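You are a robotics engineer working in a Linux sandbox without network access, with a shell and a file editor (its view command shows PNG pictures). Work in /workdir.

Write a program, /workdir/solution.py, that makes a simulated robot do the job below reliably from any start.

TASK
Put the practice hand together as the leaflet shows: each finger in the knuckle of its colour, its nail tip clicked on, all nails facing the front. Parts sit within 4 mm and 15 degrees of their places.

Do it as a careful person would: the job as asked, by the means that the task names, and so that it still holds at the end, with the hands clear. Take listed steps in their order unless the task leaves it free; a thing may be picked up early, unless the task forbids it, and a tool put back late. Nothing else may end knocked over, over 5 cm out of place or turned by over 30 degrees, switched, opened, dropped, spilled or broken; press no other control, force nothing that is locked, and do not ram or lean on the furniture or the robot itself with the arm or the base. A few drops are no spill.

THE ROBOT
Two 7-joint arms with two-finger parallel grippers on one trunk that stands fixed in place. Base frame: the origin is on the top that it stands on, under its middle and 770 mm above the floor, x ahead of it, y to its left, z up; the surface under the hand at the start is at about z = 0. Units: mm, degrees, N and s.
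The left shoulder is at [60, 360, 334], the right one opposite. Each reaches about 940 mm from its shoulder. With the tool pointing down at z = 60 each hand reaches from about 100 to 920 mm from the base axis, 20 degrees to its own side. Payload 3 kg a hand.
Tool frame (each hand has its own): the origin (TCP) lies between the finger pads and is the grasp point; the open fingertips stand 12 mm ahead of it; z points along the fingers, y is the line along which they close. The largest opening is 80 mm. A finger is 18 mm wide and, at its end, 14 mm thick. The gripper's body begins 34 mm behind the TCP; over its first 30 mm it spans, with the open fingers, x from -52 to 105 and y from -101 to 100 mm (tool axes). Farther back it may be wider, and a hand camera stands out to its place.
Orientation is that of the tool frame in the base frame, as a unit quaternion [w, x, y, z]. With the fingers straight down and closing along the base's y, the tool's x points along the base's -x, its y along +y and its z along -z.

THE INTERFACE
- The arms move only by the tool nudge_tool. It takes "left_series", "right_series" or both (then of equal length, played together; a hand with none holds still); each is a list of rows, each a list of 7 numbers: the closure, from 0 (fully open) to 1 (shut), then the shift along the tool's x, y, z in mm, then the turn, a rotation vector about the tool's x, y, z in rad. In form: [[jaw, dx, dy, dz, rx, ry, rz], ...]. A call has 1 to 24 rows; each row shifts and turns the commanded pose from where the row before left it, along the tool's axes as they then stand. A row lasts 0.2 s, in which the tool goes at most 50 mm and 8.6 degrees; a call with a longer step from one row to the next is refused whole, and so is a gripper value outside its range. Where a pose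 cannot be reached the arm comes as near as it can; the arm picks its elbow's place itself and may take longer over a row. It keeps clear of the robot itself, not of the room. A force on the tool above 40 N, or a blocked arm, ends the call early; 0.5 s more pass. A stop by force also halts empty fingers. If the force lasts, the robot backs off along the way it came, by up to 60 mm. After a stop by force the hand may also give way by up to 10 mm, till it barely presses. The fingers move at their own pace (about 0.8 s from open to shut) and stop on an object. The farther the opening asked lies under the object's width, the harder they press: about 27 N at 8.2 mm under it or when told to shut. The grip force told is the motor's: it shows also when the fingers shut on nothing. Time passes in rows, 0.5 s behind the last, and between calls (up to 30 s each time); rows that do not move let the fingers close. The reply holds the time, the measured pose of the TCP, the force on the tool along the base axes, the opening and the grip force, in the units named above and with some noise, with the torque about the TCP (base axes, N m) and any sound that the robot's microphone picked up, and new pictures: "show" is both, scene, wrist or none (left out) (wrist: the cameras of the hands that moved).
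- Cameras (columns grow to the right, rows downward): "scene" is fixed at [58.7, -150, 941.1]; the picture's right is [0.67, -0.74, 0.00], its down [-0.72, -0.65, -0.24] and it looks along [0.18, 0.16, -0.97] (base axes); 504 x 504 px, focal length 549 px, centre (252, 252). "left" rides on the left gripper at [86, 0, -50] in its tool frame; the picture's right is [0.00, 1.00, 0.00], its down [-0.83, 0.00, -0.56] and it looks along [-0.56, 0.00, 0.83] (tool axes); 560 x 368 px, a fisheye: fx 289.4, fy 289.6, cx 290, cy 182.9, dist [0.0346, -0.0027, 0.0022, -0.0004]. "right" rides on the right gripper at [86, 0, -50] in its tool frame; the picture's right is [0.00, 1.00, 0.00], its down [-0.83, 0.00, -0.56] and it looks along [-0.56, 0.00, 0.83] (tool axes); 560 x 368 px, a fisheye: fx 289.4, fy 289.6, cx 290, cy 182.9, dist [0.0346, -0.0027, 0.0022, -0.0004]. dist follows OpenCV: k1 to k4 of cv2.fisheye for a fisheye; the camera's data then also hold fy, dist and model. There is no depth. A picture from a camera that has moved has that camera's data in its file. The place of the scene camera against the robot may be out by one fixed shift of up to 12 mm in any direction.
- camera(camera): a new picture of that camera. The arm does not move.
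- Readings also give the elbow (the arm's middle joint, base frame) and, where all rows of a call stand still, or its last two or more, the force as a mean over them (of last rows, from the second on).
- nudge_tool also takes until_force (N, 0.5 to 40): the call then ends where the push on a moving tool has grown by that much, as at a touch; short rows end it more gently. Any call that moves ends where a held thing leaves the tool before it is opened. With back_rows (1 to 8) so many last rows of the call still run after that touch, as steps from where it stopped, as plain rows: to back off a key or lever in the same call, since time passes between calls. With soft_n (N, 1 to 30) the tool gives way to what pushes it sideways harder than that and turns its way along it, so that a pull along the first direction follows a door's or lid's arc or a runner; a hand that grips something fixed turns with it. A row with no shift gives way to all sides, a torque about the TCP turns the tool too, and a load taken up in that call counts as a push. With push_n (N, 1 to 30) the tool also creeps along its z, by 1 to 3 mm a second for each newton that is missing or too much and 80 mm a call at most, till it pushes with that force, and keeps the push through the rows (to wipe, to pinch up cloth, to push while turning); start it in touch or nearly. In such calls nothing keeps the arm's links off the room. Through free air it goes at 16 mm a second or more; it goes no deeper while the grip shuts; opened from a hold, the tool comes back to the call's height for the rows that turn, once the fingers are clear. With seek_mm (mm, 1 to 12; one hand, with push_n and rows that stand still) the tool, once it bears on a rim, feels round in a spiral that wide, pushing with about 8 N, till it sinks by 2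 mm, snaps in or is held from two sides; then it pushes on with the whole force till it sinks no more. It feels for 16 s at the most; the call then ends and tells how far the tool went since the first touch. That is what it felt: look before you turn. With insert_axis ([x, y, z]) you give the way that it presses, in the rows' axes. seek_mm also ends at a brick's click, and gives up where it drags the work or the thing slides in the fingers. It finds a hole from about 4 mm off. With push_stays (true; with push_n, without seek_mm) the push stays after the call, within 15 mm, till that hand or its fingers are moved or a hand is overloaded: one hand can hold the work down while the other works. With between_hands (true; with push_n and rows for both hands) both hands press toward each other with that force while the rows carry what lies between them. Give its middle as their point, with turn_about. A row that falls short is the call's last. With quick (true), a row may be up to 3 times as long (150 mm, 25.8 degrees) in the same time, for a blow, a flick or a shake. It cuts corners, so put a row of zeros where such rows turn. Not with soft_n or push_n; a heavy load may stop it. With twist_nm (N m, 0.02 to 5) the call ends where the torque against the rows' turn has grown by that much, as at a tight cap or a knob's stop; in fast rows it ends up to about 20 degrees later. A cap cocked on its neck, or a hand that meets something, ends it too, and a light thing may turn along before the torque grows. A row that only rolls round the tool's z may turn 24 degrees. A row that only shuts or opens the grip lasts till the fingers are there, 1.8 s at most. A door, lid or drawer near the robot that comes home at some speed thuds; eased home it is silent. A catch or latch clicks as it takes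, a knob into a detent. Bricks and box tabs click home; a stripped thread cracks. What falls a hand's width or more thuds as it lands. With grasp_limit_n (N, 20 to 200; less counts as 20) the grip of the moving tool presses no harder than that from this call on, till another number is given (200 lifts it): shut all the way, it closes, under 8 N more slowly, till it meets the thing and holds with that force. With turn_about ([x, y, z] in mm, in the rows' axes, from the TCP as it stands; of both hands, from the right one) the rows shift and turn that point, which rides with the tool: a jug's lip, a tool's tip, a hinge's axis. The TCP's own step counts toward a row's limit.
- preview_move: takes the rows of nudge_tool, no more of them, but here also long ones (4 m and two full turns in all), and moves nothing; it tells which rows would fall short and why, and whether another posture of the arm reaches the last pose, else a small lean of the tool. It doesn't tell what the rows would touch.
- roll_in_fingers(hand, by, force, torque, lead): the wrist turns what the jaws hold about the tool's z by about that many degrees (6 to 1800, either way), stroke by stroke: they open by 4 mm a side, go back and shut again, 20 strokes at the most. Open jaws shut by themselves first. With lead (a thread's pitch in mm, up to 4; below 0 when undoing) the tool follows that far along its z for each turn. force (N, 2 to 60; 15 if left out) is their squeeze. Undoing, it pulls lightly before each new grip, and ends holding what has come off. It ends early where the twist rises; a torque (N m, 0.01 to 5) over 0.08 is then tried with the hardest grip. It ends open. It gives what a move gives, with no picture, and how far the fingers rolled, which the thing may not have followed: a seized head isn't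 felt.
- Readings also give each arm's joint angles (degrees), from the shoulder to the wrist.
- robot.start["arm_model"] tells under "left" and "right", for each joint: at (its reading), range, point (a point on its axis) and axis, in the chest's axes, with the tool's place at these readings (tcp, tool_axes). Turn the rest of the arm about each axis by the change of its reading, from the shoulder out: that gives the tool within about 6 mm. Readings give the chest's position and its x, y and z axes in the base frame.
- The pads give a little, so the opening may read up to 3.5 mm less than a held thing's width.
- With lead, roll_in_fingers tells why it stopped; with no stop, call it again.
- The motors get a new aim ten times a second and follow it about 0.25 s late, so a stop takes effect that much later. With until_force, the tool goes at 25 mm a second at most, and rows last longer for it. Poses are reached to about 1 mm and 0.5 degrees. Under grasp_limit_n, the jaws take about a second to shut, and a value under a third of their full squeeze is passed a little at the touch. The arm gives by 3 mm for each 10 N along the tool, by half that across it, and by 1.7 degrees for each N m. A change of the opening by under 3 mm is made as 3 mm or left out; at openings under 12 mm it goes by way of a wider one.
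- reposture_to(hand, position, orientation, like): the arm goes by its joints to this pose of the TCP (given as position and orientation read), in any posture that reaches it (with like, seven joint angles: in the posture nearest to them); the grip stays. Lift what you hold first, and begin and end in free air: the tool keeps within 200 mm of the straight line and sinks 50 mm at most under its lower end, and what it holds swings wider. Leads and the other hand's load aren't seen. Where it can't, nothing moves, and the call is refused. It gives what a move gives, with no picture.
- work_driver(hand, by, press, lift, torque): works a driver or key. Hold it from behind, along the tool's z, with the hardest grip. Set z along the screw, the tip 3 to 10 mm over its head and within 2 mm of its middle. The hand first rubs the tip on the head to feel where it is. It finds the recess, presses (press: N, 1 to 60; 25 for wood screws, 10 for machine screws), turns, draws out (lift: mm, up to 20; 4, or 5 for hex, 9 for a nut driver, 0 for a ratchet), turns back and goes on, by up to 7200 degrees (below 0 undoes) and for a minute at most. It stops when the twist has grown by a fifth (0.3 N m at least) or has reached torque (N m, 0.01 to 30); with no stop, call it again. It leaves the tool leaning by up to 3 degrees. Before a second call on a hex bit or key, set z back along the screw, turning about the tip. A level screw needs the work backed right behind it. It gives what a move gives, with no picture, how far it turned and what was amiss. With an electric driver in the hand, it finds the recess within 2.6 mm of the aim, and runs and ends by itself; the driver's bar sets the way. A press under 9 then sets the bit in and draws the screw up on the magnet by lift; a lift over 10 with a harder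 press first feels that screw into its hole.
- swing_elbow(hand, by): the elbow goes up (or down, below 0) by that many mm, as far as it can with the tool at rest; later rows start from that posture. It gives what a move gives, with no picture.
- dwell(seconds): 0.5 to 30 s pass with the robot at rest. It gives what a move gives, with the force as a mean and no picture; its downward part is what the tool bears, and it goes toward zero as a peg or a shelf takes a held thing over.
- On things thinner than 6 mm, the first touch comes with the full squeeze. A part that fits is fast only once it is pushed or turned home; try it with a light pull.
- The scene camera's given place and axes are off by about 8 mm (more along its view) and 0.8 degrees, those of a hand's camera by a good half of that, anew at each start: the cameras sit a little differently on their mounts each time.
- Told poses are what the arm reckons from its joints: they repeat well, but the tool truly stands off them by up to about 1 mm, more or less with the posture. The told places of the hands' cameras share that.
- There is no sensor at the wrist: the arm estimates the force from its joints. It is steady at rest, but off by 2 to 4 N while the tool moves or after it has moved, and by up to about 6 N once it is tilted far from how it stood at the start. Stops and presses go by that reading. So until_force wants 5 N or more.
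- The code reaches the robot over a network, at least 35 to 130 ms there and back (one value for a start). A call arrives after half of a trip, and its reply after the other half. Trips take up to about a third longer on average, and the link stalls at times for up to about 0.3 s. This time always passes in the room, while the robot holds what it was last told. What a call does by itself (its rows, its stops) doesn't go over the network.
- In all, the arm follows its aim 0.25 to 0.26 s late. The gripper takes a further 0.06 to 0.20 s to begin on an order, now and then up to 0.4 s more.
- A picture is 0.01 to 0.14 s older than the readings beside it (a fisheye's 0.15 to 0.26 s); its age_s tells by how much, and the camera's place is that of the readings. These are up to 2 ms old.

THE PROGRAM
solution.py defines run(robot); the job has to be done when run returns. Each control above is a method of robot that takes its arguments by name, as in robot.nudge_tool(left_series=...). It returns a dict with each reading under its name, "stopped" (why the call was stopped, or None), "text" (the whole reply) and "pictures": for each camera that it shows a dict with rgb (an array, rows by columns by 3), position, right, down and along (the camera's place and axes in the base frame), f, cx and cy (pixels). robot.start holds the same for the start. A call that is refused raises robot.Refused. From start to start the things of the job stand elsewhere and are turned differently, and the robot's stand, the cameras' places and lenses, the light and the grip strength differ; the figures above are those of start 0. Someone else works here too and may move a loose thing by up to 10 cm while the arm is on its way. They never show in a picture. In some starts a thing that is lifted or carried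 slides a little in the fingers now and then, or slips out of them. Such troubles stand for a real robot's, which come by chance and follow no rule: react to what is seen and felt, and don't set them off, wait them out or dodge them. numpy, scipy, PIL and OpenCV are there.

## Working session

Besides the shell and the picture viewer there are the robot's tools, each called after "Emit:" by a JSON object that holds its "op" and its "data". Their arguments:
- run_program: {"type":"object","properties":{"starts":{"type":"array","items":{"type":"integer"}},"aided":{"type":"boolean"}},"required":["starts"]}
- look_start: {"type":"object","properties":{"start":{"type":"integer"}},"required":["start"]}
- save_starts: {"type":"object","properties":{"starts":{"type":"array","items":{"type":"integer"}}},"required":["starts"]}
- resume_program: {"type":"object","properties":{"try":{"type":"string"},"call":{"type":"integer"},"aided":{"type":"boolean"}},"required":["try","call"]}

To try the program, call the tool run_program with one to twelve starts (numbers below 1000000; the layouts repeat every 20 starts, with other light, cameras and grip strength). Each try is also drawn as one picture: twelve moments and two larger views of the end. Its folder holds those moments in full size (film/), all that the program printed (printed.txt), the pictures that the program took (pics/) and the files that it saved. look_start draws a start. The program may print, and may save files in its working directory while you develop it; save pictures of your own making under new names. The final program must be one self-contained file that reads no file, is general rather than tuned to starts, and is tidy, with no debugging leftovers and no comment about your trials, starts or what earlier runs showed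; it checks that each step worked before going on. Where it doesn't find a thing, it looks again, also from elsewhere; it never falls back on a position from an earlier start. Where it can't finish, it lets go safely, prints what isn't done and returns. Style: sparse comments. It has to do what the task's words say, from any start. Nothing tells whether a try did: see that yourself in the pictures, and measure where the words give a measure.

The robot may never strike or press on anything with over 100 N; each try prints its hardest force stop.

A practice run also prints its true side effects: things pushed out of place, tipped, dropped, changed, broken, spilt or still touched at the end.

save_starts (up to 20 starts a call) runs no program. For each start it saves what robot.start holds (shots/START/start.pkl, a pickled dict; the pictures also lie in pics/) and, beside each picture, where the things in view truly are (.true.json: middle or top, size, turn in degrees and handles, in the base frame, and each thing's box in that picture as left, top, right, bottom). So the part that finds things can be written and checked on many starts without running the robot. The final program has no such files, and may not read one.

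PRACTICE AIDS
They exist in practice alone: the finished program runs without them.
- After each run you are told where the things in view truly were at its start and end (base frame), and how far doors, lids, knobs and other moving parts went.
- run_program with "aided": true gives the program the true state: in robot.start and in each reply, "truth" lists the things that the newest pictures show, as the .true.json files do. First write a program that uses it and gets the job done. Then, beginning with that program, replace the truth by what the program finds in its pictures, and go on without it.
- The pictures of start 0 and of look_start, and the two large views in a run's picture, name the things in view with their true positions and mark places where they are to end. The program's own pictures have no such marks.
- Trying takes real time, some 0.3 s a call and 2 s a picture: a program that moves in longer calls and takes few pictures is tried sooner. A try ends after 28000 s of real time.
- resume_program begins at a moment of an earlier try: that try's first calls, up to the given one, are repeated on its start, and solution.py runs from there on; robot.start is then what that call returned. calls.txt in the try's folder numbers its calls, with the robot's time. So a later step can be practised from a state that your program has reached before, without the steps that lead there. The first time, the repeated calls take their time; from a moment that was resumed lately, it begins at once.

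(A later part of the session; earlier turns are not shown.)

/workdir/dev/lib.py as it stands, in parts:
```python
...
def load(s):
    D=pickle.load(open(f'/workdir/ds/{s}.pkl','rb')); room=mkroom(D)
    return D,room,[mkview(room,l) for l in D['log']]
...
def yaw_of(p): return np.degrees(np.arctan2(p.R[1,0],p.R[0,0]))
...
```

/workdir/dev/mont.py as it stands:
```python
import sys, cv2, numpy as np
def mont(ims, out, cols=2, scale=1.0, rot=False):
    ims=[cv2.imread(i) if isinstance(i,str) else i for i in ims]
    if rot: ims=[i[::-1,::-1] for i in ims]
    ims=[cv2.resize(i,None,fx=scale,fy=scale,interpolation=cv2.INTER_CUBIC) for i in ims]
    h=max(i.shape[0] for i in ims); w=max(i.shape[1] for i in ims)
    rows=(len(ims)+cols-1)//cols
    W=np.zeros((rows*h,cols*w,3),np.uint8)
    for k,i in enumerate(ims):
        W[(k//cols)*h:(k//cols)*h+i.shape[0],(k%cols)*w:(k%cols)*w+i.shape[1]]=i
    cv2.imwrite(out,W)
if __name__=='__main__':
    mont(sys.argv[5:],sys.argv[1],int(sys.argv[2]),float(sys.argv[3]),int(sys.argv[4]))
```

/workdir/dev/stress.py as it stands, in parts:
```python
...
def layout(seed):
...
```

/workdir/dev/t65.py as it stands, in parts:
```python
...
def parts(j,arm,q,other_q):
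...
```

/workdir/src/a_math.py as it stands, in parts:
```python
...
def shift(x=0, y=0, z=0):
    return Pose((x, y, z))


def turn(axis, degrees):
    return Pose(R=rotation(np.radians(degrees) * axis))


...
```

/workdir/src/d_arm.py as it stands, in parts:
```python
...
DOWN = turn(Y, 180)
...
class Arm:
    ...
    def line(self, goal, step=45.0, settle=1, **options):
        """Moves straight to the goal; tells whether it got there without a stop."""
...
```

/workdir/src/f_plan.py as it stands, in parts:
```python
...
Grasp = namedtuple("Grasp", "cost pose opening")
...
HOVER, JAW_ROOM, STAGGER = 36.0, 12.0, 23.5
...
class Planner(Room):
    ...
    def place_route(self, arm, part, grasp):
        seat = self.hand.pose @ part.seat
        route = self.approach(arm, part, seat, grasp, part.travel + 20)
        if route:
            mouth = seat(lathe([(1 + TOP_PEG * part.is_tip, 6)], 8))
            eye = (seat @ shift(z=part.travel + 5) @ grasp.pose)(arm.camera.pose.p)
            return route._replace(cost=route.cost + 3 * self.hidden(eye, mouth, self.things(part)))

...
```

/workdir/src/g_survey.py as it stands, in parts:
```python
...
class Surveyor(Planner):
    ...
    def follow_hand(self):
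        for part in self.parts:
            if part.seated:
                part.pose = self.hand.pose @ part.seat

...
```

```bash
cd /workdir; cat src/c_vision.py; cat dev/stress.py; cat dev/dbg.py; cat dev/build.sh; cat dev/e28.py
```

```text
# Pictures, and fitting shapes to their edges.

OPPONENT = np.array([[0.5, 0.5, 0.5], [1.8, -1.8, 0], [0.8, 0.8, -1.6]], np.float32)
Outline = namedtuple("Outline", "pixels normals points")

# Colours as pinkness, warmth and lightness against the table's wood: label, mean, spread.
TONES = [
    (WOOD, (0.03, 0.09, -0.25), (0.05, 0.09, 0.22)), (WOOD, (-0.02, 0, 0), (0.04, 0.08, 0.12)),
    (WOOD, (0.08, -0.05, -0.05), (0.035, 0.08, 0.16)),
    (WOOD, (0.06, -0.22, 0.12), (0.04, 0.1, 0.13)), (SKIN, (0.21, -0.14, -0.44), (0.05, 0.12, 0.28)),
    (SKIN, (0.17, -0.22, -0.08), (0.04, 0.07, 0.15)), (SKIN, (0.15, -0.37, 0.22), (0.04, 0.08, 0.13)),
    (WHITE, (0.15, -0.53, 0.08), (0.04, 0.07, 0.2)), (WHITE, (0.13, -0.64, 0.44), (0.04, 0.08, 0.15)),
    (DARK, (0.2, -0.54, -1.2), (0.08, 0.22, 0.35)), (DARK, (0.17, -0.77, -0.64), (0.05, 0.1, 0.18)),
    (RED, (1.4, 0.85, -1.2), (0.45, 0.3, 0.4)), (RED, (0.6, 0.2, -0.65), (0.2, 0.24, 0.45)),
    (YELLOW, (-1.1, 1, -0.6), (0.3, 0.3, 0.3)), (YELLOW, (-0.4, 0.2, -0.35), (0.2, 0.24, 0.35)),
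    (GREEN, (-1, -0.4, -1), (0.5, 0.25, 0.35)), (GREEN, (-0.3, -0.35, -0.5), (0.2, 0.15, 0.4)),
    (BLUE, (0.85, -1.6, -1.1), (0.22, 0.45, 0.35)), (BLUE, (0.52, -0.85, -0.6), (0.14, 0.2, 0.45)),
    (BLUE, (0.62, -0.55, -0.95), (0.15, 0.22, 0.3)), (PURPLE, (1.6, -0.8, -1), (0.5, 0.18, 0.35)),
    (PURPLE, (0.75, -0.52, -0.6), (0.22, 0.14, 0.45)),
]
TONE_LOW, TONE_STEP, TONE_CELLS = np.array([-1.2, -1.8, -1.8]), np.array([0.02, 0.04, 0.1]), (140, 72, 26)


@functools.lru_cache(None)
def chances():
    """For each label, how likely a pixel in each cell of colour belongs to it."""
    cells = (TONE_LOW + TONE_STEP * np.indices(TONE_CELLS).reshape(3, -1).T).astype(np.float32)
    table = np.zeros((OTHER + 1, len(cells)), np.float32)
    for label, mean, spread in TONES:
        table[label] += (1 + (((cells - mean) / spread) ** 2).sum(1) / 8) ** -5.5 / np.prod(spread)
    table /= table.sum(0)
    table[OTHER] = 1 - table[WOOD]
    table[SKIN] += 0.7 * table[WHITE]
    return table


def picture_axes(picture):
    return Rotation.from_matrix(np.array([picture["right"], picture["down"], picture["along"]]).T).as_matrix()


class Camera:
    """A wrist camera; its pose is its place on the gripper."""

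    def __init__(self, picture, tool):
        self.pose = self.told = tool.inv @ Pose(picture["position"], picture_axes(picture))
        self.size = np.array(picture["rgb"].shape[1::-1])
        self.focal = np.array([picture["f"], picture["fy"]], np.float32)
        self.centre = np.array([picture["cx"], picture["cy"]], np.float32)
        self.lens = np.array([*picture["dist"][::-1], 1], np.float32)
        self.wood = []

    def bent(self, angle):
        return angle * np.polyval(self.lens, angle * angle)

    def pixels(self, x, y, z):
        r = np.sqrt(x * x + y * y) + 1e-6
        scale = self.bent(np.minimum(np.arctan2(r, z), 1.6)) / r
        return x * scale * self.focal[0] + self.centre[0], y * scale * self.focal[1] + self.centre[1]

    def cells(self, rgb):
        """The colour cell of each pixel."""
        r, g, b = np.log(cv2.GaussianBlur(rgb.astype(np.float32), (0, 0), 0.6) + 12).transpose(2, 0, 1)
        tones = np.stack([r + b - 2 * g, r - b, (r + g + b) / 3], -1)
        some = tones[::4, ::4].reshape(-1, 3)
        wood = some[(some[:, 1] > 0.35) & (some[:, 0] < 0)]
        usual = np.median(wood if len(wood) > len(some) / 10 else some, axis=0)
        if len(wood) > len(some) / 4:
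            self.wood.append(usual[:2].copy())
        if self.wood:
            usual[:2] = np.median(self.wood, axis=0)
        index = np.rint((tones - usual - TONE_LOW) / TONE_STEP).astype(int)
        return np.ravel_multi_index(index.transpose(2, 0, 1), TONE_CELLS, mode="clip").astype(np.int32)

    def rays(self, pixels):
        flat, angles = (pixels - self.centre) / self.focal, np.linspace(0, 1.6, 400)
        r = np.linalg.norm(flat, axis=1) + 1e-9
        angle = np.interp(r, self.bent(angles), angles)
        return np.c_[flat * (np.sin(angle) / r)[:, None], np.cos(angle)]


class View:
    """A picture; its pose is that of the tool which took it."""

    def __init__(self, picture, arm):
        self.camera, self.rgb = arm.camera, picture["rgb"]
        self.cells = self.camera.cells(self.rgb)
        self.pose = self.told = Pose(arm.pose.p, picture_axes(picture) @ arm.camera.told.R.T)
        self.carried = arm.tools(self.pose)
        self.contrast = self.rgb.astype(np.float32) @ OPPONENT.T

    @property
    def eye(self):
        return self.pose @ self.camera.pose

    def project(self, points):
        return np.stack(self.camera.pixels(*self.eye.inv(points).T), -1)

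    def rays(self, pixels):
        return self.camera.rays(pixels) @ self.eye.R.T

    def cast(self, pieces, pixels):
        """For each pixel the nearest of the placed pieces (-1 for none), the mark on it and its distance."""
        eye, rays = self.eye.p, self.rays(pixels)
        first, mark, depth = np.full(len(rays), -1), np.zeros(len(rays), int), np.full(len(rays), 5000.0)
        for i, (piece, pose) in enumerate(pieces):
            origin, local = (eye - pose.p) @ pose.R, rays @ pose.R
            distance = piece.hit(origin, local)
            nearer = np.flatnonzero(distance < depth)
            first[nearer], depth[nearer] = i, distance[nearer]
            mark[nearer] = piece.patch(origin + local[nearer] * distance[nearer, None])
        return first, mark, depth

    def in_the_way(self, thing, others):
        """The pieces of other things that may hide some of a thing."""
        eye = self.eye.p
        axis, distance = unit(thing.centre - eye), norm(thing.centre - eye)
        found = []
        for other in [*others, *(t for t in self.carried if t.name != thing.name)]:
            for piece in other.shape.pieces:
                offset = other.pose(piece.centre) - eye
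                along = offset @ axis
                reach = piece.radius + 1.3 * thing.shape.radius * max(0, along + piece.radius) / distance
                if along - piece.radius < distance + thing.shape.radius and norm(offset - along * axis) < reach:
                    found.append((piece, other.pose))
        return found

    def outline(self, thing, others):
        """The edges that a thing should show: their pixels, their normals and their points on the thing."""
        pieces = [(piece, thing.pose) for piece in thing.shape.pieces]
        exact = np.array([piece.exact for piece, _ in pieces])
        corners = self.project(thing.pose(np.vstack([piece.corners for piece, _ in pieces if piece.exact])))
        low, high = np.maximum(corners.min(0) - 4, 6), np.minimum(corners.max(0) + 4, self.camera.size - 6)
        if (high - low < 8).any():
            return None
        pieces += self.in_the_way(thing, others)
        exact = np.r_[exact, np.zeros(len(pieces) + 1 - len(exact), bool)]

        def regions(pixels):
            first, mark, depth = self.cast(pieces, pixels)
            return np.where(exact[first], 1 + 16 * first + mark, 0), depth - 1.5 * ~exact[first]

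        step = np.clip(np.sqrt(np.prod(high - low)) / 70, 1.2, 3)
        grid = np.stack(np.meshgrid(*(np.arange(a, b, step) for a, b in zip(low, high))), -1)
        region = regions(grid.reshape(-1, 2))[0].reshape(grid.shape[:2])
        across, down = region[:, 1:] != region[:, :-1], region[1:] != region[:-1]
        a, b = np.r_[grid[:, :-1][across], grid[:-1][down]], np.r_[grid[:, 1:][across], grid[1:][down]]
        if len(a) < 10:
            return None
        region_a = np.r_[region[:, :-1][across], region[:-1][down]]
        for _ in range(4):
            middle = (a + b) / 2
            same = (regions(middle)[0] == region_a)[:, None]
            a, b = np.where(same, middle, a), np.where(same, b, middle)
        sides, depths = (found.reshape(2, -1) for found in regions(np.r_[a, b]))
        pixels = (a + b) / 2
        keys = np.c_[pixels, 100 * np.sort(sides.T)]
        spacing, near = cKDTree(keys).query(keys, 5)
        local = pixels[near] - pixels[near].mean(1, keepdims=True)
        spread, axes = np.linalg.eigh(local.transpose(0, 2, 1) @ local)
        keep = (spread[:, 0] < 0.03 * spread[:, 1]) & (spacing[:, -1] < 4 * step)
        keep &= np.choose(depths.argmin(0), sides) > 0
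        points = self.eye.p + self.rays(pixels) * depths.min(0)[:, None]
        return Outline(pixels[keep], axes[keep, :, 0], thing.pose.inv(points[keep])) if keep.any() else None

    def slopes(self, pixels, normals, reach):
        """The contrast across each edge at half-pixel steps within reach."""
        steps = np.arange(-reach - 1, reach + 1.1, 0.5)
        line = pixels[:, None] + normals[:, None] * steps[:, None]
        along = (normals[:, ::-1] * (1, -1))[:, None]
        profile = sum(cv2.remap(self.contrast, (line + k * along).astype(np.float32), None, cv2.INTER_CUBIC)
                      for k in (-1, 0, 1)) / 3
        return np.linalg.norm(profile[:, 4:] - profile[:, :-4], axis=-1)

    def edges(self, pixels, normals, reach):
        """How far along each normal the picture has its edge, and how much that edge counts."""
        slopes = self.slopes(pixels, normals, reach)
        peak = slopes[:, 1:-1].argmax(1) + 1
        before, top, after = np.take_along_axis(slopes, peak[:, None] + (-1, 0, 1), 1).T
        offset = (peak + 0.5 * (before - after) / np.minimum(before - 2 * top + after, -1e-6)) / 2 - reach
        weight = (top >= np.maximum(before, after)) * np.clip((top - 8) / 30, 0, 1)
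        return np.where(weight > 0, offset, 0), weight


def leeway(shifts, degrees, frame=Pose()):
    """How firmly a guessed pose holds, given how far it may be off along and about the axes of a frame on it."""
    spread = np.r_[np.broadcast_to(shifts, 3), np.radians(np.broadcast_to(degrees, 3))]
    change = np.kron(np.eye(2), frame.R.T)
    change[:3, 3:] = frame.R.T @ np.cross(frame.p, np.eye(3))
    return change.T @ np.diag(spread ** -2.0) @ change


def refine(free, views, others, reaches):
    """Fits poses to the edges in the views, searching as many pixels far as each of the reaches says.

    `free` maps things, cameras and views to their leeway. Returns the share of the edges that were met.
    """
    things = [item for item in free if isinstance(item, Thing)]
    anchors = [getattr(item, "told", item.pose) for item in free]
    firmness = block_diag(*free.values())
    met = 0.0
    for reach in reaches:
        rows, offsets, weights = [], [], []
        for view, thing in itertools.product(views, things):
            outline = view.outline(thing, [t for t in (*things, *others) if t is not thing])
            if outline is None:
                continue
            points = thing.pose(outline.points)
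            slope = np.stack([((view.project(points + 0.2 * axis) - view.project(points - 0.2 * axis))
                               * outline.normals).sum(1) / 0.4 for axis in (X, Y, Z)], 1)
            moved = {thing: (1, thing.pose), view.camera: (-1, view.eye), view: (-1, view.pose)}
            row = np.zeros((len(points), len(free), 6))
            for i, item in enumerate(free):
                if item in moved:
                    sign, frame = moved[item]
                    row[:, i] = sign * np.c_[slope @ frame.R, np.cross(points - frame.p, slope) @ frame.R]
            offset, weight = view.edges(outline.pixels, outline.normals, reach)
            rows.append(row.reshape(len(points), -1)), offsets.append(offset), weights.append(weight)
        if not rows:
            return 0.0
        rows, offsets, weights = map(np.concatenate, (rows, offsets, weights))
        pull = firmness @ np.concatenate([item.pose.step_to(anchor) for item, anchor in zip(free, anchors)])
        step = np.zeros(rows.shape[1])
        for scale in np.geomspace(reach, max(reach / 5, 0.6), 6):
            weighted = rows.T * (weights / 4 / (1 + ((offsets - rows @ step) / scale) ** 2) ** 2)
            step = np.linalg.solve(weighted @ rows + firmness, weighted @ offsets + pull)
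        for item, change in zip(free, step.reshape(-1, 6)):
            item.pose = item.pose.nudged(change)
        met = np.mean((weights > 0) * np.exp(-(offsets - rows @ step) ** 2))
    return met


def refine_best(guesses, free, views, others, reaches, doubt=lambda: 0):
    """Refines from each guess, a dict of poses, and keeps the result that meets most edges, less the doubt in it."""
    before, results = {item: item.pose for item in free}, []
    for guess in guesses:
        for item, pose in {**before, **guess}.items():
            item.pose = pose
        results.append((refine(free, views, others, reaches) - doubt(), {item: item.pose for item in free}))
    met, poses = max(results, key=lambda result: result[0])
    for item, pose in poses.items():
        item.pose = pose
    return met


def read_turn(pegs, views, others, spins, doubt=0.0):
    """The spin of a finger's keyed pegs that fits best, as a pose. With doubt, a change needs that much more evidence."""
    given, found = pegs.pose, []
    for spin in spins:
        pegs.pose = given @ turn(Z, spin)
        met = refine({pegs: leeway((0.5, 0.5, 0.3), (0.1, 0.1, 15))}, views, others, (2, 2, 1.5))
        outlines = [(view, view.outline(pegs, others)) for view in views]
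        slopes = np.concatenate([[0]] + [view.slopes(o.pixels, o.normals, 1)[:, 2] for view, o in outlines if o])
        change = (given.inv @ pegs.pose).angle
        found.append((met + np.log(8 + slopes).mean() - doubt * ((change > 8) + change / 40), pegs.pose))
    return spun_like(given, max(found, key=lambda result: result[0])[1])
from replay import *
def lay(p,x,y,z,rng):
    p.pose=shift(x,y,z+p.radius+0.5)@turn(Z,rng.uniform(0,360))@turn(Y,90)@turn(Z,rng.choice([0,60,90,120,180,240,270,300])+rng.uniform(-10,10))@shift(z=-p.length/2)
def free(j,p): return all(t.gap(p,3)>-0.3 for t in j.obstacles(p)) and all(norm(p.centre[:2]-a.chain.shoulder[:2])>125 for a in j.arms)
def layout(seed):
    rng=np.random.default_rng(seed)
    r=Run('034_start56'); j=r.job; r.shot(0)
    for a in j.arms: a.q=REST.copy(); a.pose=a.aim=a.chain.pose(REST); a.opening=32
    j.locate_pins(); j.board.pose=j.pins.pose
    U=rng.uniform
    while True:
        j.hand.pose=shift(U(228,340),U(-36,36))@turn(Z,U(-180,180))
        new=shift(U(275,330),U(218,242))@turn(Z,U(-105,-75))
        old=spun_like(j.block.pose,Pose(R=j.block.pose.R))
        if (new.inv@old).angle>90: old=old@turn(Z,180)
        for f in j.fingers: f.pose=new@old.inv@f.pose
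        j.block.pose=new
        j.board.pose=j.pins.pose=shift(U(236,297),U(-258,-210))@turn(Z,U(-108,-64))
        if min(j.hand.gap(j.block),j.hand.gap(j.board))>15: break
    c=j.leaflet.centre; yaw=np.degrees(np.arctan2(j.leaflet.pose.R[1,0],j.leaflet.pose.R[0,0]))
    while True:
        j.leaflet.pose=shift(U(527,650),U(-172,-40))@turn(Z,U(-108,-72))@shift(*-j.leaflet.shape.centre[:2])
        if min(j.leaflet.gap(b) for b in j.bases)>25: break
    order={'ring':0,'index':1,'little':2,'thumb':3,'middle':4}; yaws={'thumb':-15,'index':10,'middle':22,'ring':-8,'little':14}
    for t in j.tips: t.pose=j.board.pose@shift(*PINS[order[t.digit.name]])@turn(Z,yaws[t.digit.name])
    for t in rng.permutation(j.tips)[:rng.integers(0,4)]:
        foot=t.pose.p
        while True:
            lay(t,foot[0]+U(-28,28),foot[1]+U(-28,28),12,rng)
            if free(j,t) and j.board.shape.gap(j.board.pose.inv([t.centre*(1,1,0)+(0,0,6)]))[0]<-5: break
    th=j.fingers[4]; mode=rng.integers(3)
    while mode:
        a=U(0,360); d=U(85,165); x,y=j.block.pose.p[:2]+d*np.array([np.cos(np.radians(a)),np.sin(np.radians(a))])
        if mode==1: lay(th,x,y,0,rng)
        else: th.pose=shift(x,y,ROOT_PEG+0.3)@turn(Z,U(0,360))
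        if free(j,th) and min(b.gap(th) for b in j.bases)>10: break
    p=j.parts[rng.integers(10)]; dropped=None
    if rng.random()<0.7:
        dropped=p
        while True:
            x,y=U(150,480),U(-380,380); z=max([0]+[b.shape.pieces[0].corners[:,2].max() for b in j.bases if b.shape.pieces[0].gap(b.pose.inv([(x,y,6)]))[0]<0])
            lay(p,x,y,z,rng)
            if free(j,p): break
    return j,dropped
def reach(j,route,load=None,hold=None):
    arm=route.arm; arm.load,arm.hold=load,hold
    try: j.joint_path(arm,route.q); ok=True
    except Trouble: ok=False
    arm.load=None
    return ok
def simulate(seed):
    j,dropped=layout(seed); notes=[]; t0=time.time(); moved=0
    while True:
        due=[f for f in j.fingers if not f.seated] or [t for t in j.tips if not t.seated]
        if not due: break
        due=sorted(due,key=lambda p:p.is_tip and not p.standing)
        for p in due:
            pick=j.plan(p)
            if pick:
                if not reach(j,pick.route): notes.append('noway pick '+p.name)
                arm,g=pick.route.arm,pick.grasp
                if not p.standing:
                    h=j.plan_handover(arm,p,g.pose.inv); arm,g=h.taking.arm,h.grasp
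                pl=j.place_route(arm,p,g)
                if not reach(j,pl,p,g.pose.inv): notes.append('noway place '+p.name)
                p.seated=True; j.follow_hand(); break
        else:
            for p in due:
                done=False
                for pick in j.picks(p,moving_grasps(p))[:4]:
                    routes=list(itertools.islice(j.clearings(pick.route.arm,p,pick.grasp),8))
                    if routes:
                        hold=pick.grasp.pose.inv
                        rt=next((x for x in routes if j.plan(p.at(x.poses[-1]@hold))),None)
                        notes.append('move %s%s%s'%(p.name,'' if p.standing else ' (lying)','' if rt else ' NOPLAN'))
                        p.pose=(rt or routes[0]).poses[-1]@hold; done=True; moved+=1; break
                if done: break
            if not done or moved>6:
                notes.append('STUCK '+', '.join('%s %s %s'%(p.name,p.centre.round(),p.pose.R[:,2].round(1)) for p in due)); break
    print(seed,'yaw %.0f'%np.degrees(np.arctan2(j.hand.pose.R[1,0],j.hand.pose.R[0,0])),j.hand.pose.p[:2].round(),dropped and dropped.name,'%.0fs'%(time.time()-t0),notes,flush=True)
if __name__=='__main__':
    for s in range(int(sys.argv[1]),int(sys.argv[2])): simulate(s)


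import pickle, time, traceback
np.set_printoptions(suppress=True, precision=2, linewidth=220)
FROM = None
_LOG = open('log.txt', 'w'); _SHOTS = []; _T0 = time.time(); _STATE = {'calls': 0, 'clock': 0, 'truth': {}, 'job': None}


def _overlay(v, things, centre, half=60, zoom=3):
    c = np.round(v.project(centre)).astype(int)
    M = np.array([[zoom, 0, -zoom * (c[0] - half)], [0, zoom, -zoom * (c[1] - half)]], float)
    im = cv2.warpAffine(np.ascontiguousarray(v.rgb[..., ::-1]), M, (2 * half * zoom,) * 2, flags=cv2.INTER_CUBIC)
    for t in things:
        o = v.outline(t, [x for x in _STATE['job'].things() if x.name != t.name])
        for u in o.pixels if o else []:
            x, y = np.round(M @ np.r_[u, 1]).astype(int)
            if 0 <= x < im.shape[1] and 0 <= y < im.shape[0]: im[y, x] = (255, 255, 0)
    return im[::-1, ::-1].copy()


def _pv(v): return dict(rgb=v.rgb, cells=v.cells, pose=(v.pose.p, v.pose.R), side=[a.side for a in _STATE['job'].arms if a.camera is v.camera][0],
                        carried=[(t.name, t.pose.p, t.pose.R, getattr(t, 'opening', None)) for t in v.carried], opening=v.opening)


def _world():
    j = _STATE['job']
    return dict(things={t.name: (t.pose.p, t.pose.R) for t in (*j.bases, j.leaflet, *j.parts) if t.pose is not None},
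                seated=[p.name for p in j.parts if p.seated],
                arms=[dict(cam=(a.camera.pose.p, a.camera.pose.R), q=a.q, pose=(a.pose.p, a.pose.R), aim=(a.aim.p, a.aim.R), jaw=a.jaw, wood=list(a.camera.wood), opening=a.opening, load=a.load and a.load.name,
                           hold=a.hold and (a.hold.p, a.hold.R), first=a.first_hold and (a.first_hold.p, a.first_hold.R)) for a in j.arms])


def dbg(tag, *args):
    out = []
    thing = next((a for a in args if isinstance(a, Thing)), None)
    views = next((a for a in args if isinstance(a, list) and a and isinstance(a[0], View)), None)
    for a in args:
        if isinstance(a, Thing): out.append(a.name)
        elif isinstance(a, (float, np.floating)): out.append('%.2f' % a)
        elif a is views or isinstance(a, Room): pass
        else: out.append(str(a)[:200])
    n = ''
    if views or tag == 'trouble':
        n = '#%d' % len(_SHOTS)
        _SHOTS.append(dict(tag=tag, name=thing and thing.name, views=[_pv(v) for v in views or []], world=_world()))
        if thing:
            c = thing.pose((0, 0, 125)) if thing is _STATE['job'].hand else thing.centre
            cv2.imwrite('s%03d_%s.jpg' % (len(_SHOTS) - 1, tag), _overlay(views[-1], [thing], c, 90 if thing is _STATE['job'].hand else 75, 2 if thing is _STATE['job'].hand else 3))
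    if tag == 'trouble':
        import sys
        out.append(str(sys.exc_info()[1]) + ' @ ' + ' '.join('%s:%d' % (f.name, f.lineno) for f in traceback.extract_tb(sys.exc_info()[2])))
        _STATE['troubles'] = _STATE.get('troubles', 0) + 1
    if tag == 'survey':
        j = _STATE['job']
        out += ['\n     %s %s z%.2f yaw%.0f' % (t.name, t.centre.round(1), t.pose.R[2, 2], np.degrees(np.arctan2(t.pose.R[1, 0], t.pose.R[0, 0]))) for t in j.things()]
    print('c%d t%.0f r%.0f %s%s' % (_STATE['calls'], _STATE['clock'], time.time() - _T0, tag, n), *out, file=_LOG, flush=True)
    if tag == 'trouble' and _STATE['troubles'] >= _STATE.get('strict', 5): raise SystemExit


class _Spy:
    def __init__(s, robot):
        s._r = robot; s.start = robot.start; s.Refused = robot.Refused

    def __getattr__(s, k):
        f = getattr(s._r, k)

        def call(**kw):
            o = f(**kw); _STATE['calls'] += 1; _STATE['clock'] = o.get('clock', _STATE['clock'])
            if o.get('stopped') and 'as much as was asked' not in o['stopped'] or 'heard' in o['text'] or 'out of reach' in o['text']:
                dbg('  !' + k, o['stopped'], [l for l in o['text'].split('\n') if 'heard' in l or 'reach' in l])
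            return o
        return call


_view_init = View.__init__
def _vi(self, picture, arm):
    _view_init(self, picture, arm); self.opening = arm.opening
View.__init__ = _vi


def run(robot):
    job = _STATE['job'] = RESUME(robot, *FROM) if FROM else Job(_Spy(robot))
    try:
        SETUP(job)
        job.work()
    except SystemExit:
        print('too many troubles')
    except Exception:
        print(traceback.format_exc()[-900:])
    finally:
        dbg('end')
        pickle.dump(dict(shots=_SHOTS, world=_world(), start={k: v for k, v in job.arms[0].robot.start.items() if k != 'truth'}), open('data.pkl', 'wb'))


def SETUP(job):
    pass


def RESUME(robot, name, shot):
    """Dev only: a job in the state of a shot of an earlier run."""
    import glob
    D = pickle.load(open(glob.glob('/workdir/runs/%s*' % name)[0] + '/data.pkl', 'rb'))
    now = robot.start
    spy = _Spy(robot); spy.start = D['start']
    job = _STATE['job'] = Job(spy)
    W = D['shots'][shot]['world']
    things = {t.name: t for t in (*job.bases, job.leaflet, *job.parts)}
    for n, t in things.items():
        t.pose = Pose(*W['things'][n]) if n in W['things'] else None
        if t in job.parts: t.seated = n in W['seated']
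    for a, w in zip(job.arms, W['arms']):
        a.camera.pose = Pose(*w['cam']); a.read(now); a.aim = Pose(*w['aim']) if 'aim' in w and norm(w['pose'][0] - a.pose.p) < 0.3 else a.pose
        a.camera.wood = list(w.get('wood', []))
        a.load = w['load'] and things[w['load']]; a.hold = w['hold'] and Pose(*w['hold']); a.first_hold = w.get('first') and Pose(*w['first'])
        a.jaw = w.get('jaw', 1 if a.load else 1 - a.opening / 80)
    return job
#!/bin/sh
cd /workdir; cat src/*.py "$@" > solution.py
FROM = ('033_start43', 101)
def SETUP(job):
    job.surveyed = True; job.locate_pins()
    job.work = lambda: (job.assemble(), job.finish())
```

```bash
cd /workdir; cat dev/lg.sh; sh dev/lg.sh 038_start75 'trouble|fetch|grip|set down|slipped|left the tool|ring nail tip \[' 60 200
```

```text
#!/bin/sh
# lg.sh run from-pattern lines
grep -v "  step\|shares\|^     \|confirm\| turn \|  swing\|  swung" /workdir/runs/$1*/log.txt | sed -n "/$2/,\$p" | sed 's/ r[0-9]* / /; s/stopped in row \([0-9]*\) (\(.\)[a-z]* hand): the force on the tool changed[^[]*/force \1 \2 /; s/  */ /g' | cut -c1-${4:-150} | head -$3
```

```bash
cd /workdir; cat dev/replay.py; cat dev/t81.py; cat dev/t65.py | head -40; ls runs | tail -15
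```

```text
from lib import *
class Run:
    def __init__(s,name):
        s.dir=glob.glob(f'/workdir/runs/{name}*')[0]; s.D=pickle.load(open(s.dir+'/data.pkl','rb'))
        r=Rb(); r.start=s.D['start']; s.job=Job(r); s.shots=s.D['shots']
    def all(s): j=s.job; return [*j.bases,j.leaflet,*j.parts]
    def by(s,n): return [t for t in s.all() if t.name==n][0]
    def world(s,W):
        j=s.job
        for t in s.all():
            t.pose=Pose(*W['things'][t.name]) if t.name in W['things'] else None
            if t in j.parts: t.seated=t.name in W['seated']
        for a,w in zip(j.arms,W['arms']):
            a.camera.pose=Pose(*w['cam']); a.q=w['q']; a.pose=a.aim=Pose(*w['pose']); a.opening=w['opening']
            a.load=w['load'] and s.by(w['load']); a.hold=w['hold'] and Pose(*w['hold']); a.first_hold=w.get('first') and Pose(*w['first'])
    def view(s,d):
        v=View.__new__(View); arm=s.job.arms[d['side']=='right']; v.camera=arm.camera; v.rgb=d['rgb']; v.cells=d['cells']; v.arm=arm
        v.pose=v.told=Pose(*d['pose']); v.contrast=v.rgb.astype(np.float32)@OPPONENT.T
        v.carried=[arm.gripper(Pose(p,R),d['opening'] if i==0 else 18) if n=='gripper' else s.by(n).at(Pose(p,R)) for i,(n,p,R,_) in enumerate(d['carried'])]
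        return v
    def shot(s,k):
        S=s.shots[k]; s.world(S['world']); return S['name'] and s.by(S['name']),[s.view(d) for d in S['views']]
from replay import *
n=sys.argv[1]; r=Run(n); j=r.job; ims=[]
for k in map(int,sys.argv[3:]):
    p,views=r.shot(k); v=views[-1]; arm=v.arm; L=arm.load
    c=(j.hand.pose@L.seat).p if L else p.centre
    ims.append(label(overlay(v,[p]+([L.at(v.pose@arm.hold)] if L and L is not p else []),c,int(sys.argv[2]),480/2/int(sys.argv[2]),[t for t in j.things(p)]),'%s %d'%(n,k)))
mont(ims,'/workdir/v/a.png',3)
from replay import *
def parts(j,arm,q,other_q):
    other=j.other(arm); mine,theirs=arm.chain.spheres(q),other.chain.spheres(other_q)
    moving,radii=mine[TRUNK_LINKS:],LINK_RADII[TRUNK_LINKS:]
    balls=np.vstack([np.c_[theirs,LINK_RADII],j.posts])
    d=np.linalg.norm(moving[:,None]-balls[:,:3],axis=2)-radii[:,None]-balls[:,3]; a,b=np.unravel_index(d.argmin(),d.shape)
    out='link %d-%d %.0f'%(a+TRUNK_LINKS,b,d.min())
    d2=d[:,len(theirs):]; a,b=np.unravel_index(d2.argmin(),d2.shape); out+=' post %d-%d %.0f'%(a+TRUNK_LINKS,b,d2.min())
    balls=np.vstack([balls,np.c_[mine,LINK_RADII][:TRUNK_LINKS+2]]); g=arm.gripper(arm.chain.pose(q),40)
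    dd,ii=g.shape.tree.query(g.pose.inv(balls[:,:3])); dd=dd-balls[:,3]; b=dd.argmin()
    out+=' grip %d %s %.0f at %s'%(b,balls[b].round(),dd[b],g.shape.probes[ii[b]].round())
    own=np.linalg.norm(moving[5:,None]-mine[:TRUNK_LINKS+2],axis=2)-radii[5:,None]-LINK_RADII[:TRUNK_LINKS+2]; out+=' own %.0f'%own.min()
    return out
if __name__=='__main__':
  for n in ('026_start21','026_start23','026_start25','026_start28'):
    r=Run(n); j=r.job
    for k,S in enumerate(r.shots):
        if S['tag']!='trouble': continue
        r.shot(k); arm=max(j.arms,key=lambda a:np.abs(a.q-REST).max()); o=j.other(arm)
        print(n,k,arm.side,np.degrees(arm.q).round(),arm.pose.p.round(),arm.pose.R[:,2],arm.pose.R[:,0],'gap %.0f'%j.arm_gap(arm,arm.q,o.q),'\n     ',parts(j,arm,arm.q,o.q))
034_start58
034_start59
035_start54
036_start54
037_start43
038_start60
038_start63
038_start64
038_start65
038_start67
038_start68
038_start71
038_start74
038_start75
038_start77
```

```bash
cd /workdir; grep -E "trouble|fetch|set down|left the tool|ring nail tip" runs/038_start75/log.txt | grep -v "shares" | sed 's/  */ /g' | cut -c1-190 | tail -45; grep -i "ring" runs/038_start75/printed.txt | cut -c1-300 | head
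```

```text
c70 t123 r132 confirm ring nail tip 0.73 [ 288. -122. 8.]
c81 t157 r156 confirm ring nail tip 0.69 [ 288. -122. 8.]
 ring nail tip [ 288. -121.7 8.3] z-0.00 yaw83 
c81 t157 r158 fetch middle finger right 0.58 True
c118 t210 r213 fetch ring finger right 0.45 True
c152 t258 r270 fetch index finger right 0.26 True
c187 t307 r326 fetch little finger right 1.65 True
c222 t359 r383 fetch thumb finger right 0.98 True
c258 t411 r440 fetch middle nail tip left 1.10 True
c295 t463 r503 fetch index nail tip left 0.61 True
c329 t510 r563 fetch little nail tip right 2.64 False
c406 t614 r701 fetch thumb nail tip left 3.09 False
c463 t697 r795 fetch ring nail tip left 3.59 False
c473 t723 r808 fit#106 ring nail tip 0.73 [ 1. -0.86 0.09 -0.63 -0.02 -1.23]
c477 t729 r811 trouble#107 the ring nail tip is not well between the jaws @ assemble:1555 step:1584 relocate:1772 fetch:1605 grip:1618
c552 t858 r913 confirm ring nail tip 0.47 [ 308. -149. 10.]
c565 t886 r933 confirm ring nail tip 0.61 [ 305. -148. 9.]
 ring nail tip [ 305.3 -147.5 9.2] z0.02 yaw87 
c565 t886 r935 fetch ring nail tip left 3.02 False
c575 t910 r951 fit#109 ring nail tip 0.83 [-0.65 -0.31 0.01 -0.04 -0.64 15.25]
c578 t915 r953 trouble#110 the left arm was stopped: stopped in row 8 (left hand): the force on the tool changed by as much as was asked; the commanded pose now lies on the row's line, as fa
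c651 t1034 r1046 confirm ring nail tip 0.65 [ 305. -148. 10.]
 ring nail tip [ 305.1 -148.1 9.7] z-0.00 yaw89 
c651 t1034 r1047 trouble#112 no part that is due can be found and reached @ assemble:1555 step:1586
c727 t1158 r1139 confirm ring nail tip 0.58 [ 306. -148. 9.]
 ring nail tip [ 305.8 -148.1 9.2] z-0.00 yaw86 
c727 t1158 r1141 fetch ring nail tip left 3.94 False
c739 t1190 r1159 fit#114 ring nail tip 0.70 [-0.99 -0.79 -0.27 -2.46 0.3 24.88]
c742 t1194 r1161 trouble#115 the left arm was stopped: stopped in row 8 (left hand): the force on the tool changed by as much as was asked; the commanded pose now lies on the row's line, as 
c810 t1304 r1246 confirm ring nail tip 0.63 [ 306. -148. 10.]
 ring nail tip [ 305.5 -147.7 9.6] z0.00 yaw89 
c810 t1304 r1247 trouble#117 no part that is due can be found and reached @ assemble:1555 step:1586
the ring nail tip is not well between the jaws
```

```bash
cd /workdir; grep -E "trouble|fetch|set down|left the tool|ring nail tip \[|practice hand \[|board \[" runs/034_start55/log.txt | grep -v "shares" | sed 's/  */ /g' | cut -c1-150 | tail -25; grep -E "practice hand \[|board \[" runs/038_start75/log.txt | head -4; cat dev/lib.py | head -60
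```

```text
 practice hand [265.7 -23.7 65.8] z1.00 yaw-102 
 nail tip board [ 284.4 -243.8 4.9] z1.00 yaw97 
 ring nail tip [ 288. -121.7 8.6] z-0.00 yaw84 
c84 t150 r114 fetch middle finger right 0.58 True
c121 t208 r157 fetch ring finger right 0.45 True
c155 t256 r189 fetch index finger right 0.26 True
c189 t305 r227 fetch little finger right 1.65 True
c225 t374 r293 fetch thumb finger right 0.98 True
c261 t425 r333 fetch middle nail tip left 1.07 True
c298 t475 r380 fetch index nail tip left 0.51 True
c332 t522 r431 fetch little nail tip right 2.78 False
c391 t605 r509 fetch thumb nail tip left 2.82 False
c447 t690 r590 fetch ring nail tip left 3.55 False
c463 t725 r615 set down ring nail tip [443.44 145.5 18.15]
c479 t765 r645 fetch ring nail tip right 2.96 False
     practice hand [265.9 -24.1  65.8] z1.00 yaw-102 
     nail tip board [ 284.6 -244.2    5.4] z1.00 yaw-83 
     practice hand [265.8 -24.3  65.7] z1.00 yaw-102 
     nail tip board [ 285.3 -246.7    5.7] z1.00 yaw-84 
import pickle,glob,sys,time,os
os.environ['OMP_NUM_THREADS']='1'; os.environ['OPENBLAS_NUM_THREADS']='1'
sys.path.insert(0,'/workdir/dev')
from mont import mont
def dbg(*a):
    if os.environ.get("DBG") and a[0] in os.environ["DBG"].split(","): print("   ",*[x for x in a if not isinstance(x,(Thing,Room)) and not (isinstance(x,list) and x and isinstance(x[0],View))])
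for f in sorted(glob.glob('/workdir/src/*.py')): exec(compile(open(f).read(),f,'exec'))
np.set_printoptions(suppress=True,precision=2,linewidth=200)
class Rb: pass
def mkroom(D):
    r=Rb(); r.start=D['start']; return Room(r)
def mkview(room,l):
    arm=room.arms[l['side']=='right']; keep=arm.pose,arm.opening
    arm.pose=Pose(l['p'],l['R']); arm.opening=l['opening']
    v=View(l['pic'],arm); v.tag=l.get('tag'); v.side=l['side']; arm.pose,arm.opening=keep
    return v
def load(s):
    D=pickle.load(open(f'/workdir/ds/{s}.pkl','rb')); room=mkroom(D)
    return D,room,[mkview(room,l) for l in D['log']]
def ps(p): return '%s %s'%(p.p.round(2),np.degrees(p.rotvec).round(2))
def yaw_of(p): return np.degrees(np.arctan2(p.R[1,0],p.R[0,0]))
def wrap(a): return (a+180)%360-180
def overlay(v,things,center=None,half=60,zoom=4,others=(),dots=True):
    c=np.round(v.project(center)).astype(int) if center is not None else np.array([280,184])
    hx,hy=(half,half) if center is not None else (280,184)
    M=np.array([[zoom,0,-zoom*(c[0]-hx)],[0,zoom,-zoom*(c[1]-hy)]],float)
    im=cv2.warpAffine(np.ascontiguousarray(v.rgb[...,::-1]),M,(int(2*hx*zoom),int(2*hy*zoom)),flags=cv2.INTER_CUBIC)
    for t in things:
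        o=v.outline(t,[x for x in list(things)+list(others) if x is not t])
        if o:
            for u in o.pixels:
                x,y=np.round(M@np.r_[u,1]).astype(int); k=2 if zoom>2 else 1
                if 0<=x<im.shape[1]-1 and 0<=y<im.shape[0]-1: im[y:y+k,x:x+k]=(255,255,0)
    return im[::-1,::-1].copy()
def label(im,text):
    cv2.putText(im,text,(3,im.shape[0]-6),0,0.45,(255,255,255),1); return im
PAL=np.array([(0,110,170),(190,190,255),(255,255,255),(70,70,70),(0,0,255),(0,255,255),(0,255,0),(255,80,0),(255,0,200)],float)
def classes(v): return (np.moveaxis(chances()[:9,v.cells],0,-1)@PAL).astype(np.uint8)[::-1,::-1].copy()
```

```bash
cd /workdir; ls runs/038_start64/pics | wc -l; ls runs/038_start64/pics | tail -4; cat runs/038_start64/pics/$(ls runs/038_start64/pics | grep json | tail -1) | head -c 700; ls runs/038_start64; ls dev | tr '\n' ' '
```

```text
470
991_right.json
991_right.png
998_right.json
998_right.png
{"position": [560.0, -482.8, 227.5], "right": [-1.0, -0.0043, 0.0046], "down": [-0.0009, 0.8285, 0.56], "along": [-0.0062, 0.5599, -0.8285], "f": 289.4, "cx": 290.0, "cy": 182.9, "fy": 289.6, "dist": [0.0346, -0.0027, 0.0022, -0.0004], "model": "fisheye", "age_s": 0.175}calls.txt
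data.pkl
film
film.png
log.txt
pics
printed.txt
s001_fit.jpg
s002_load.jpg
s003_load.jpg
s004_base.jpg
s005_load.jpg
s006_base.jpg
s007_load.jpg
s008_base.jpg
s009_seated.jpg
s010_fit.jpg
s011_load.jpg
s012_load.jpg
s013_base.jpg
s014_load.jpg
s015_base.jpg
s016_load.jpg
s017_base.jpg
s018_seated.jpg
s019_fit.jpg
s020_load.jpg
s021_load.jpg
s022_base.jpg
s023_load.jpg
s024_base.jpg
s025_load.jpg
s026_base.jpg
s027_seated.jpg
s028_fit.jpg
s029_load.jpg
s032_fit.jpg
s035_fit.jpg
s036_load.jpg
s037_fit.jpg
s038_fit.jpg
s039_load.jpg
s040_load.jpg
s041_base.jpg
s042_load.jpg
s043_base.jpg
s044_load.jpg
s045_base.jpg
s046_seated.jpg
s047_fit.jpg
s048_fit.jpg
s049_load.jpg
s050_fit.jpg
s051_load.jpg
s052_load.jpg
s053_base.jpg
s054_load.jpg
s055_base.jpg
s056_load.jpg
s057_base.jpg
s058_seated.jpg
s059_fit.jpg
s060_load.jpg
s061_load.jpg
s062_base.jpg
s063_base.jpg
s064_load.jpg
s065_base.jpg
s066_base.jpg
s067_load.jpg
s068_base.jpg
s069_base.jpg
s070_seated.jpg
s071_fit.jpg
s072_load.jpg
s073_load.jpg
s074_base.jpg
s075_base.jpg
s076_load.jpg
s077_base.jpg
s078_base.jpg
s079_load.jpg
s080_base.jpg
s081_base.jpg
s082_seated.jpg
s083_fit.jpg
s084_load.jpg
s085_load.jpg
s086_base.jpg
s087_base.jpg
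s088_load.jpg
s089_base.jpg
s090_base.jpg
s091_load.jpg
s092_base.jpg
s093_base.jpg
s094_seated.jpg
s095_fit.jpg
s098_fit.jpg
s099_load.jpg
s100_fit.jpg
s101_load.jpg
s102_load.jpg
s103_base.jpg
s104_base.jpg
s105_load.jpg
s106_base.jpg
s107_base.jpg
s108_load.jpg
s109_base.jpg
s110_base.jpg
s111_seated.jpg
solution.py
base.py build.sh cal0.py dbg.py e1.py e13.py e16.py e17.py e19.py e2.py e20.py e21.py e22.py e23.py e24.py e25.py e26.py e27.py e28.py e3.py e4.py e5.py e6.py e7.py e8.py fit0.py lg.sh lib.py mont.py mount0.pkl replay.py show.py show2.py sol_034.py stress.py sub.py sum.py t.py t1.py t10.py t11.py t12.py t13.py t14.py t15.py t16.py t17.py t18.py t19.py t2.py t20.py t21.py t22.py t23.py t3.py t30.py t31.py t32.py t33.py t34.py t35.py t36.py t37.py t38.py t39.py t4.py t40.py t41.py t42.py t43.py t44.py t45.py t46.py t47.py t48.py t49.py t5.py t50.py t51.py t52.py t53.py t54.py t55.py t56.py t57.py t58.py t59.py t6.py t60.py t61.py t62.py t63.py t64.py t65.py t66.py t67.py t68.py t69.py t7.py t70.py t71.py t72.py t73.py t74.py t75.py t76.py t77.py t78.py t79.py t8.py t80.py t81.py t82.py t83.py t84.py t85.py t86.py t87.py t9.py t90.py t91.py t92.py t93.py t94.py t95.py t96.py truth.py 
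```

```bash
cd /workdir/dev; cat > t97.py <<'EOF'
from lib import *
import json
# orthomosaic (median) of the wrist pictures of a run on the plane z=0
def ortho(run,s=1.6):
    xs,ys=np.arange(900,-150,-s),np.arange(1000,-1000,-s)
    P=np.stack([*np.meshgrid(xs,ys,indexing='ij'),np.zeros((len(xs),len(ys)))],-1)
    best=np.full(P.shape[:2],1e9); out=np.zeros((*P.shape[:2],3),np.uint8)
    for f in sorted(glob.glob(f'/workdir/runs/{run}/pics/*.json')):
        d=json.load(open(f))
        if 'dist' not in d or d['position'][2]<170: continue
        im=cv2.imread(f[:-4]+'png'); R=np.array([d['right'],d['down'],d['along']]).T
        c=((P-d['position'])@R).astype(np.float32); r=np.hypot(c[...,0],c[...,1])+1e-6; a=np.arctan2(r,c[...,2])
        k=d['dist']; b=a*(1+k[0]*a**2+k[1]*a**4+k[2]*a**6+k[3]*a**8)/r
        u,v=c[...,0]*b*d['f']+d['cx'],c[...,1]*b*d['fy']+d['cy']
        ok=(u>2)&(u<557)&(v>2)&(v<200)&(a<1.2)
        q=np.hypot(*(P[...,:2]-d['position'][:2]).transpose(2,0,1))/d['position'][2]
        m=ok&(q<best); w=cv2.remap(im,u.astype(np.float32),v.astype(np.float32),cv2.INTER_LINEAR)
        out[m]=w[m]; best[m]=q[m]
    for x in range(0,900,100): cv2.line(out,(0,int((900-x)/s)),(out.shape[1],int((900-x)/s)),(255,255,255),1); cv2.putText(out,str(x),(2,int((900-x)/s)-2),0,0.4,(0,255,255))
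    for y in range(-900,1000,100): cv2.line(out,(int((1000-y)/s),0),(int((1000-y)/s),out.shape[0]),(255,255,255),1); cv2.putText(out,str(y),(int((1000-y)/s)+2,12),0,0.4,(0,255,255))
    return out
cv2.imwrite('/workdir/v/a.png',ortho(sys.argv[1]))
EOF
time python3 t97.py 038_start64
```

```text
real	0m9.682s
user	0m9.384s
sys	0m0.573s
```

View /workdir/v/a.png

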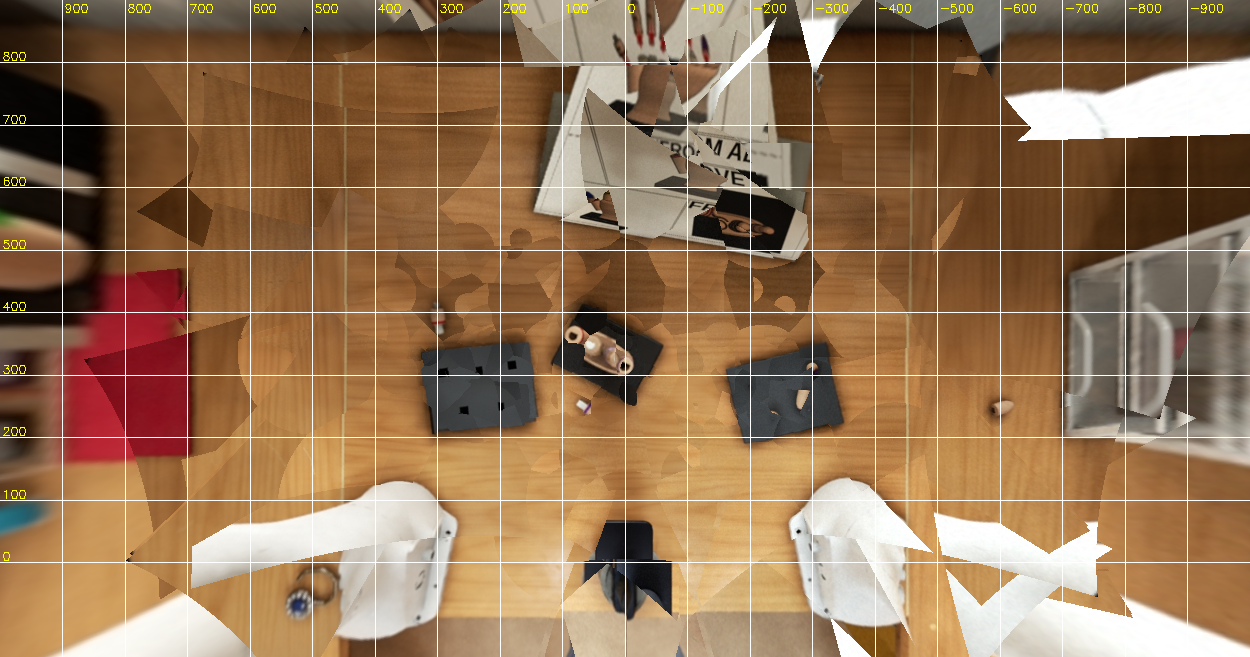

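```bash
cd /workdir/dev; cat > t98.py <<'EOF'
from stress import *
for seed in (1,29,48,53,64,67):
    j,d=layout(seed)
    for f in j.fingers[:4]: f.seated=True
    j.follow_hand()
    print(seed,'yaw %.0f'%yaw_of(j.hand.pose),j.hand.pose.p[:2].round())
    for p in (j.fingers[4],j.tips[4]):
        if p.is_tip:
            for t in j.parts[:9]: t.seated=True
            j.follow_hand()
        out=[]
        for lean in (0,15,25,33):
          for side in (-1,1):
            for skew in (0,18,-18,36,-36,54,-54):
                pose=shift(z=p.deep_hold)@turn(Z,90+side*(90-skew))@DOWN@turn(Y,lean*side)
                g=Grasp(0,pose,2*p.radius+JAW_ROOM)
                for a in j.arms:
                    r=j.place_route(a,p,g)
                    if r: out.append('%s%+d/%d/%d:%.1f(%.0f)'%(a.side[0],side,skew,lean,r.cost,np.degrees(np.arccos(-r.poses[-1].R[2,2]))))
        print('  ',p.name,len(out),' '.join(out[:26]),flush=True)
EOF
time python3 t98.py
```

```text
1 yaw 14 [231.  18.]
   thumb finger 0 
   thumb nail tip 0 
29 yaw 7 [234.   0.]
   thumb finger 0 
   thumb nail tip 0 
48 yaw 5 [271.   7.]
   thumb finger 0 
   thumb nail tip 0 
53 yaw -61 [229.  16.]
   thumb finger 2 r-1/-54/25:3.0(51) r-1/-54/33:3.4(58)
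   thumb nail tip 0 
64 yaw -156 [334.   2.]
   thumb finger 0 
   thumb nail tip 0 
67 yaw 5 [274. -27.]
   thumb finger 6 l-1/-54/0:1.7(33) l+1/0/0:3.6(33) l+1/18/0:1.1(33) l+1/-18/0:1.1(33) l+1/36/0:1.1(33) l+1/54/0:1.7(33)
   thumb nail tip 0 
real	0m28.638s
user	0m28.200s
sys	0m0.310s
```

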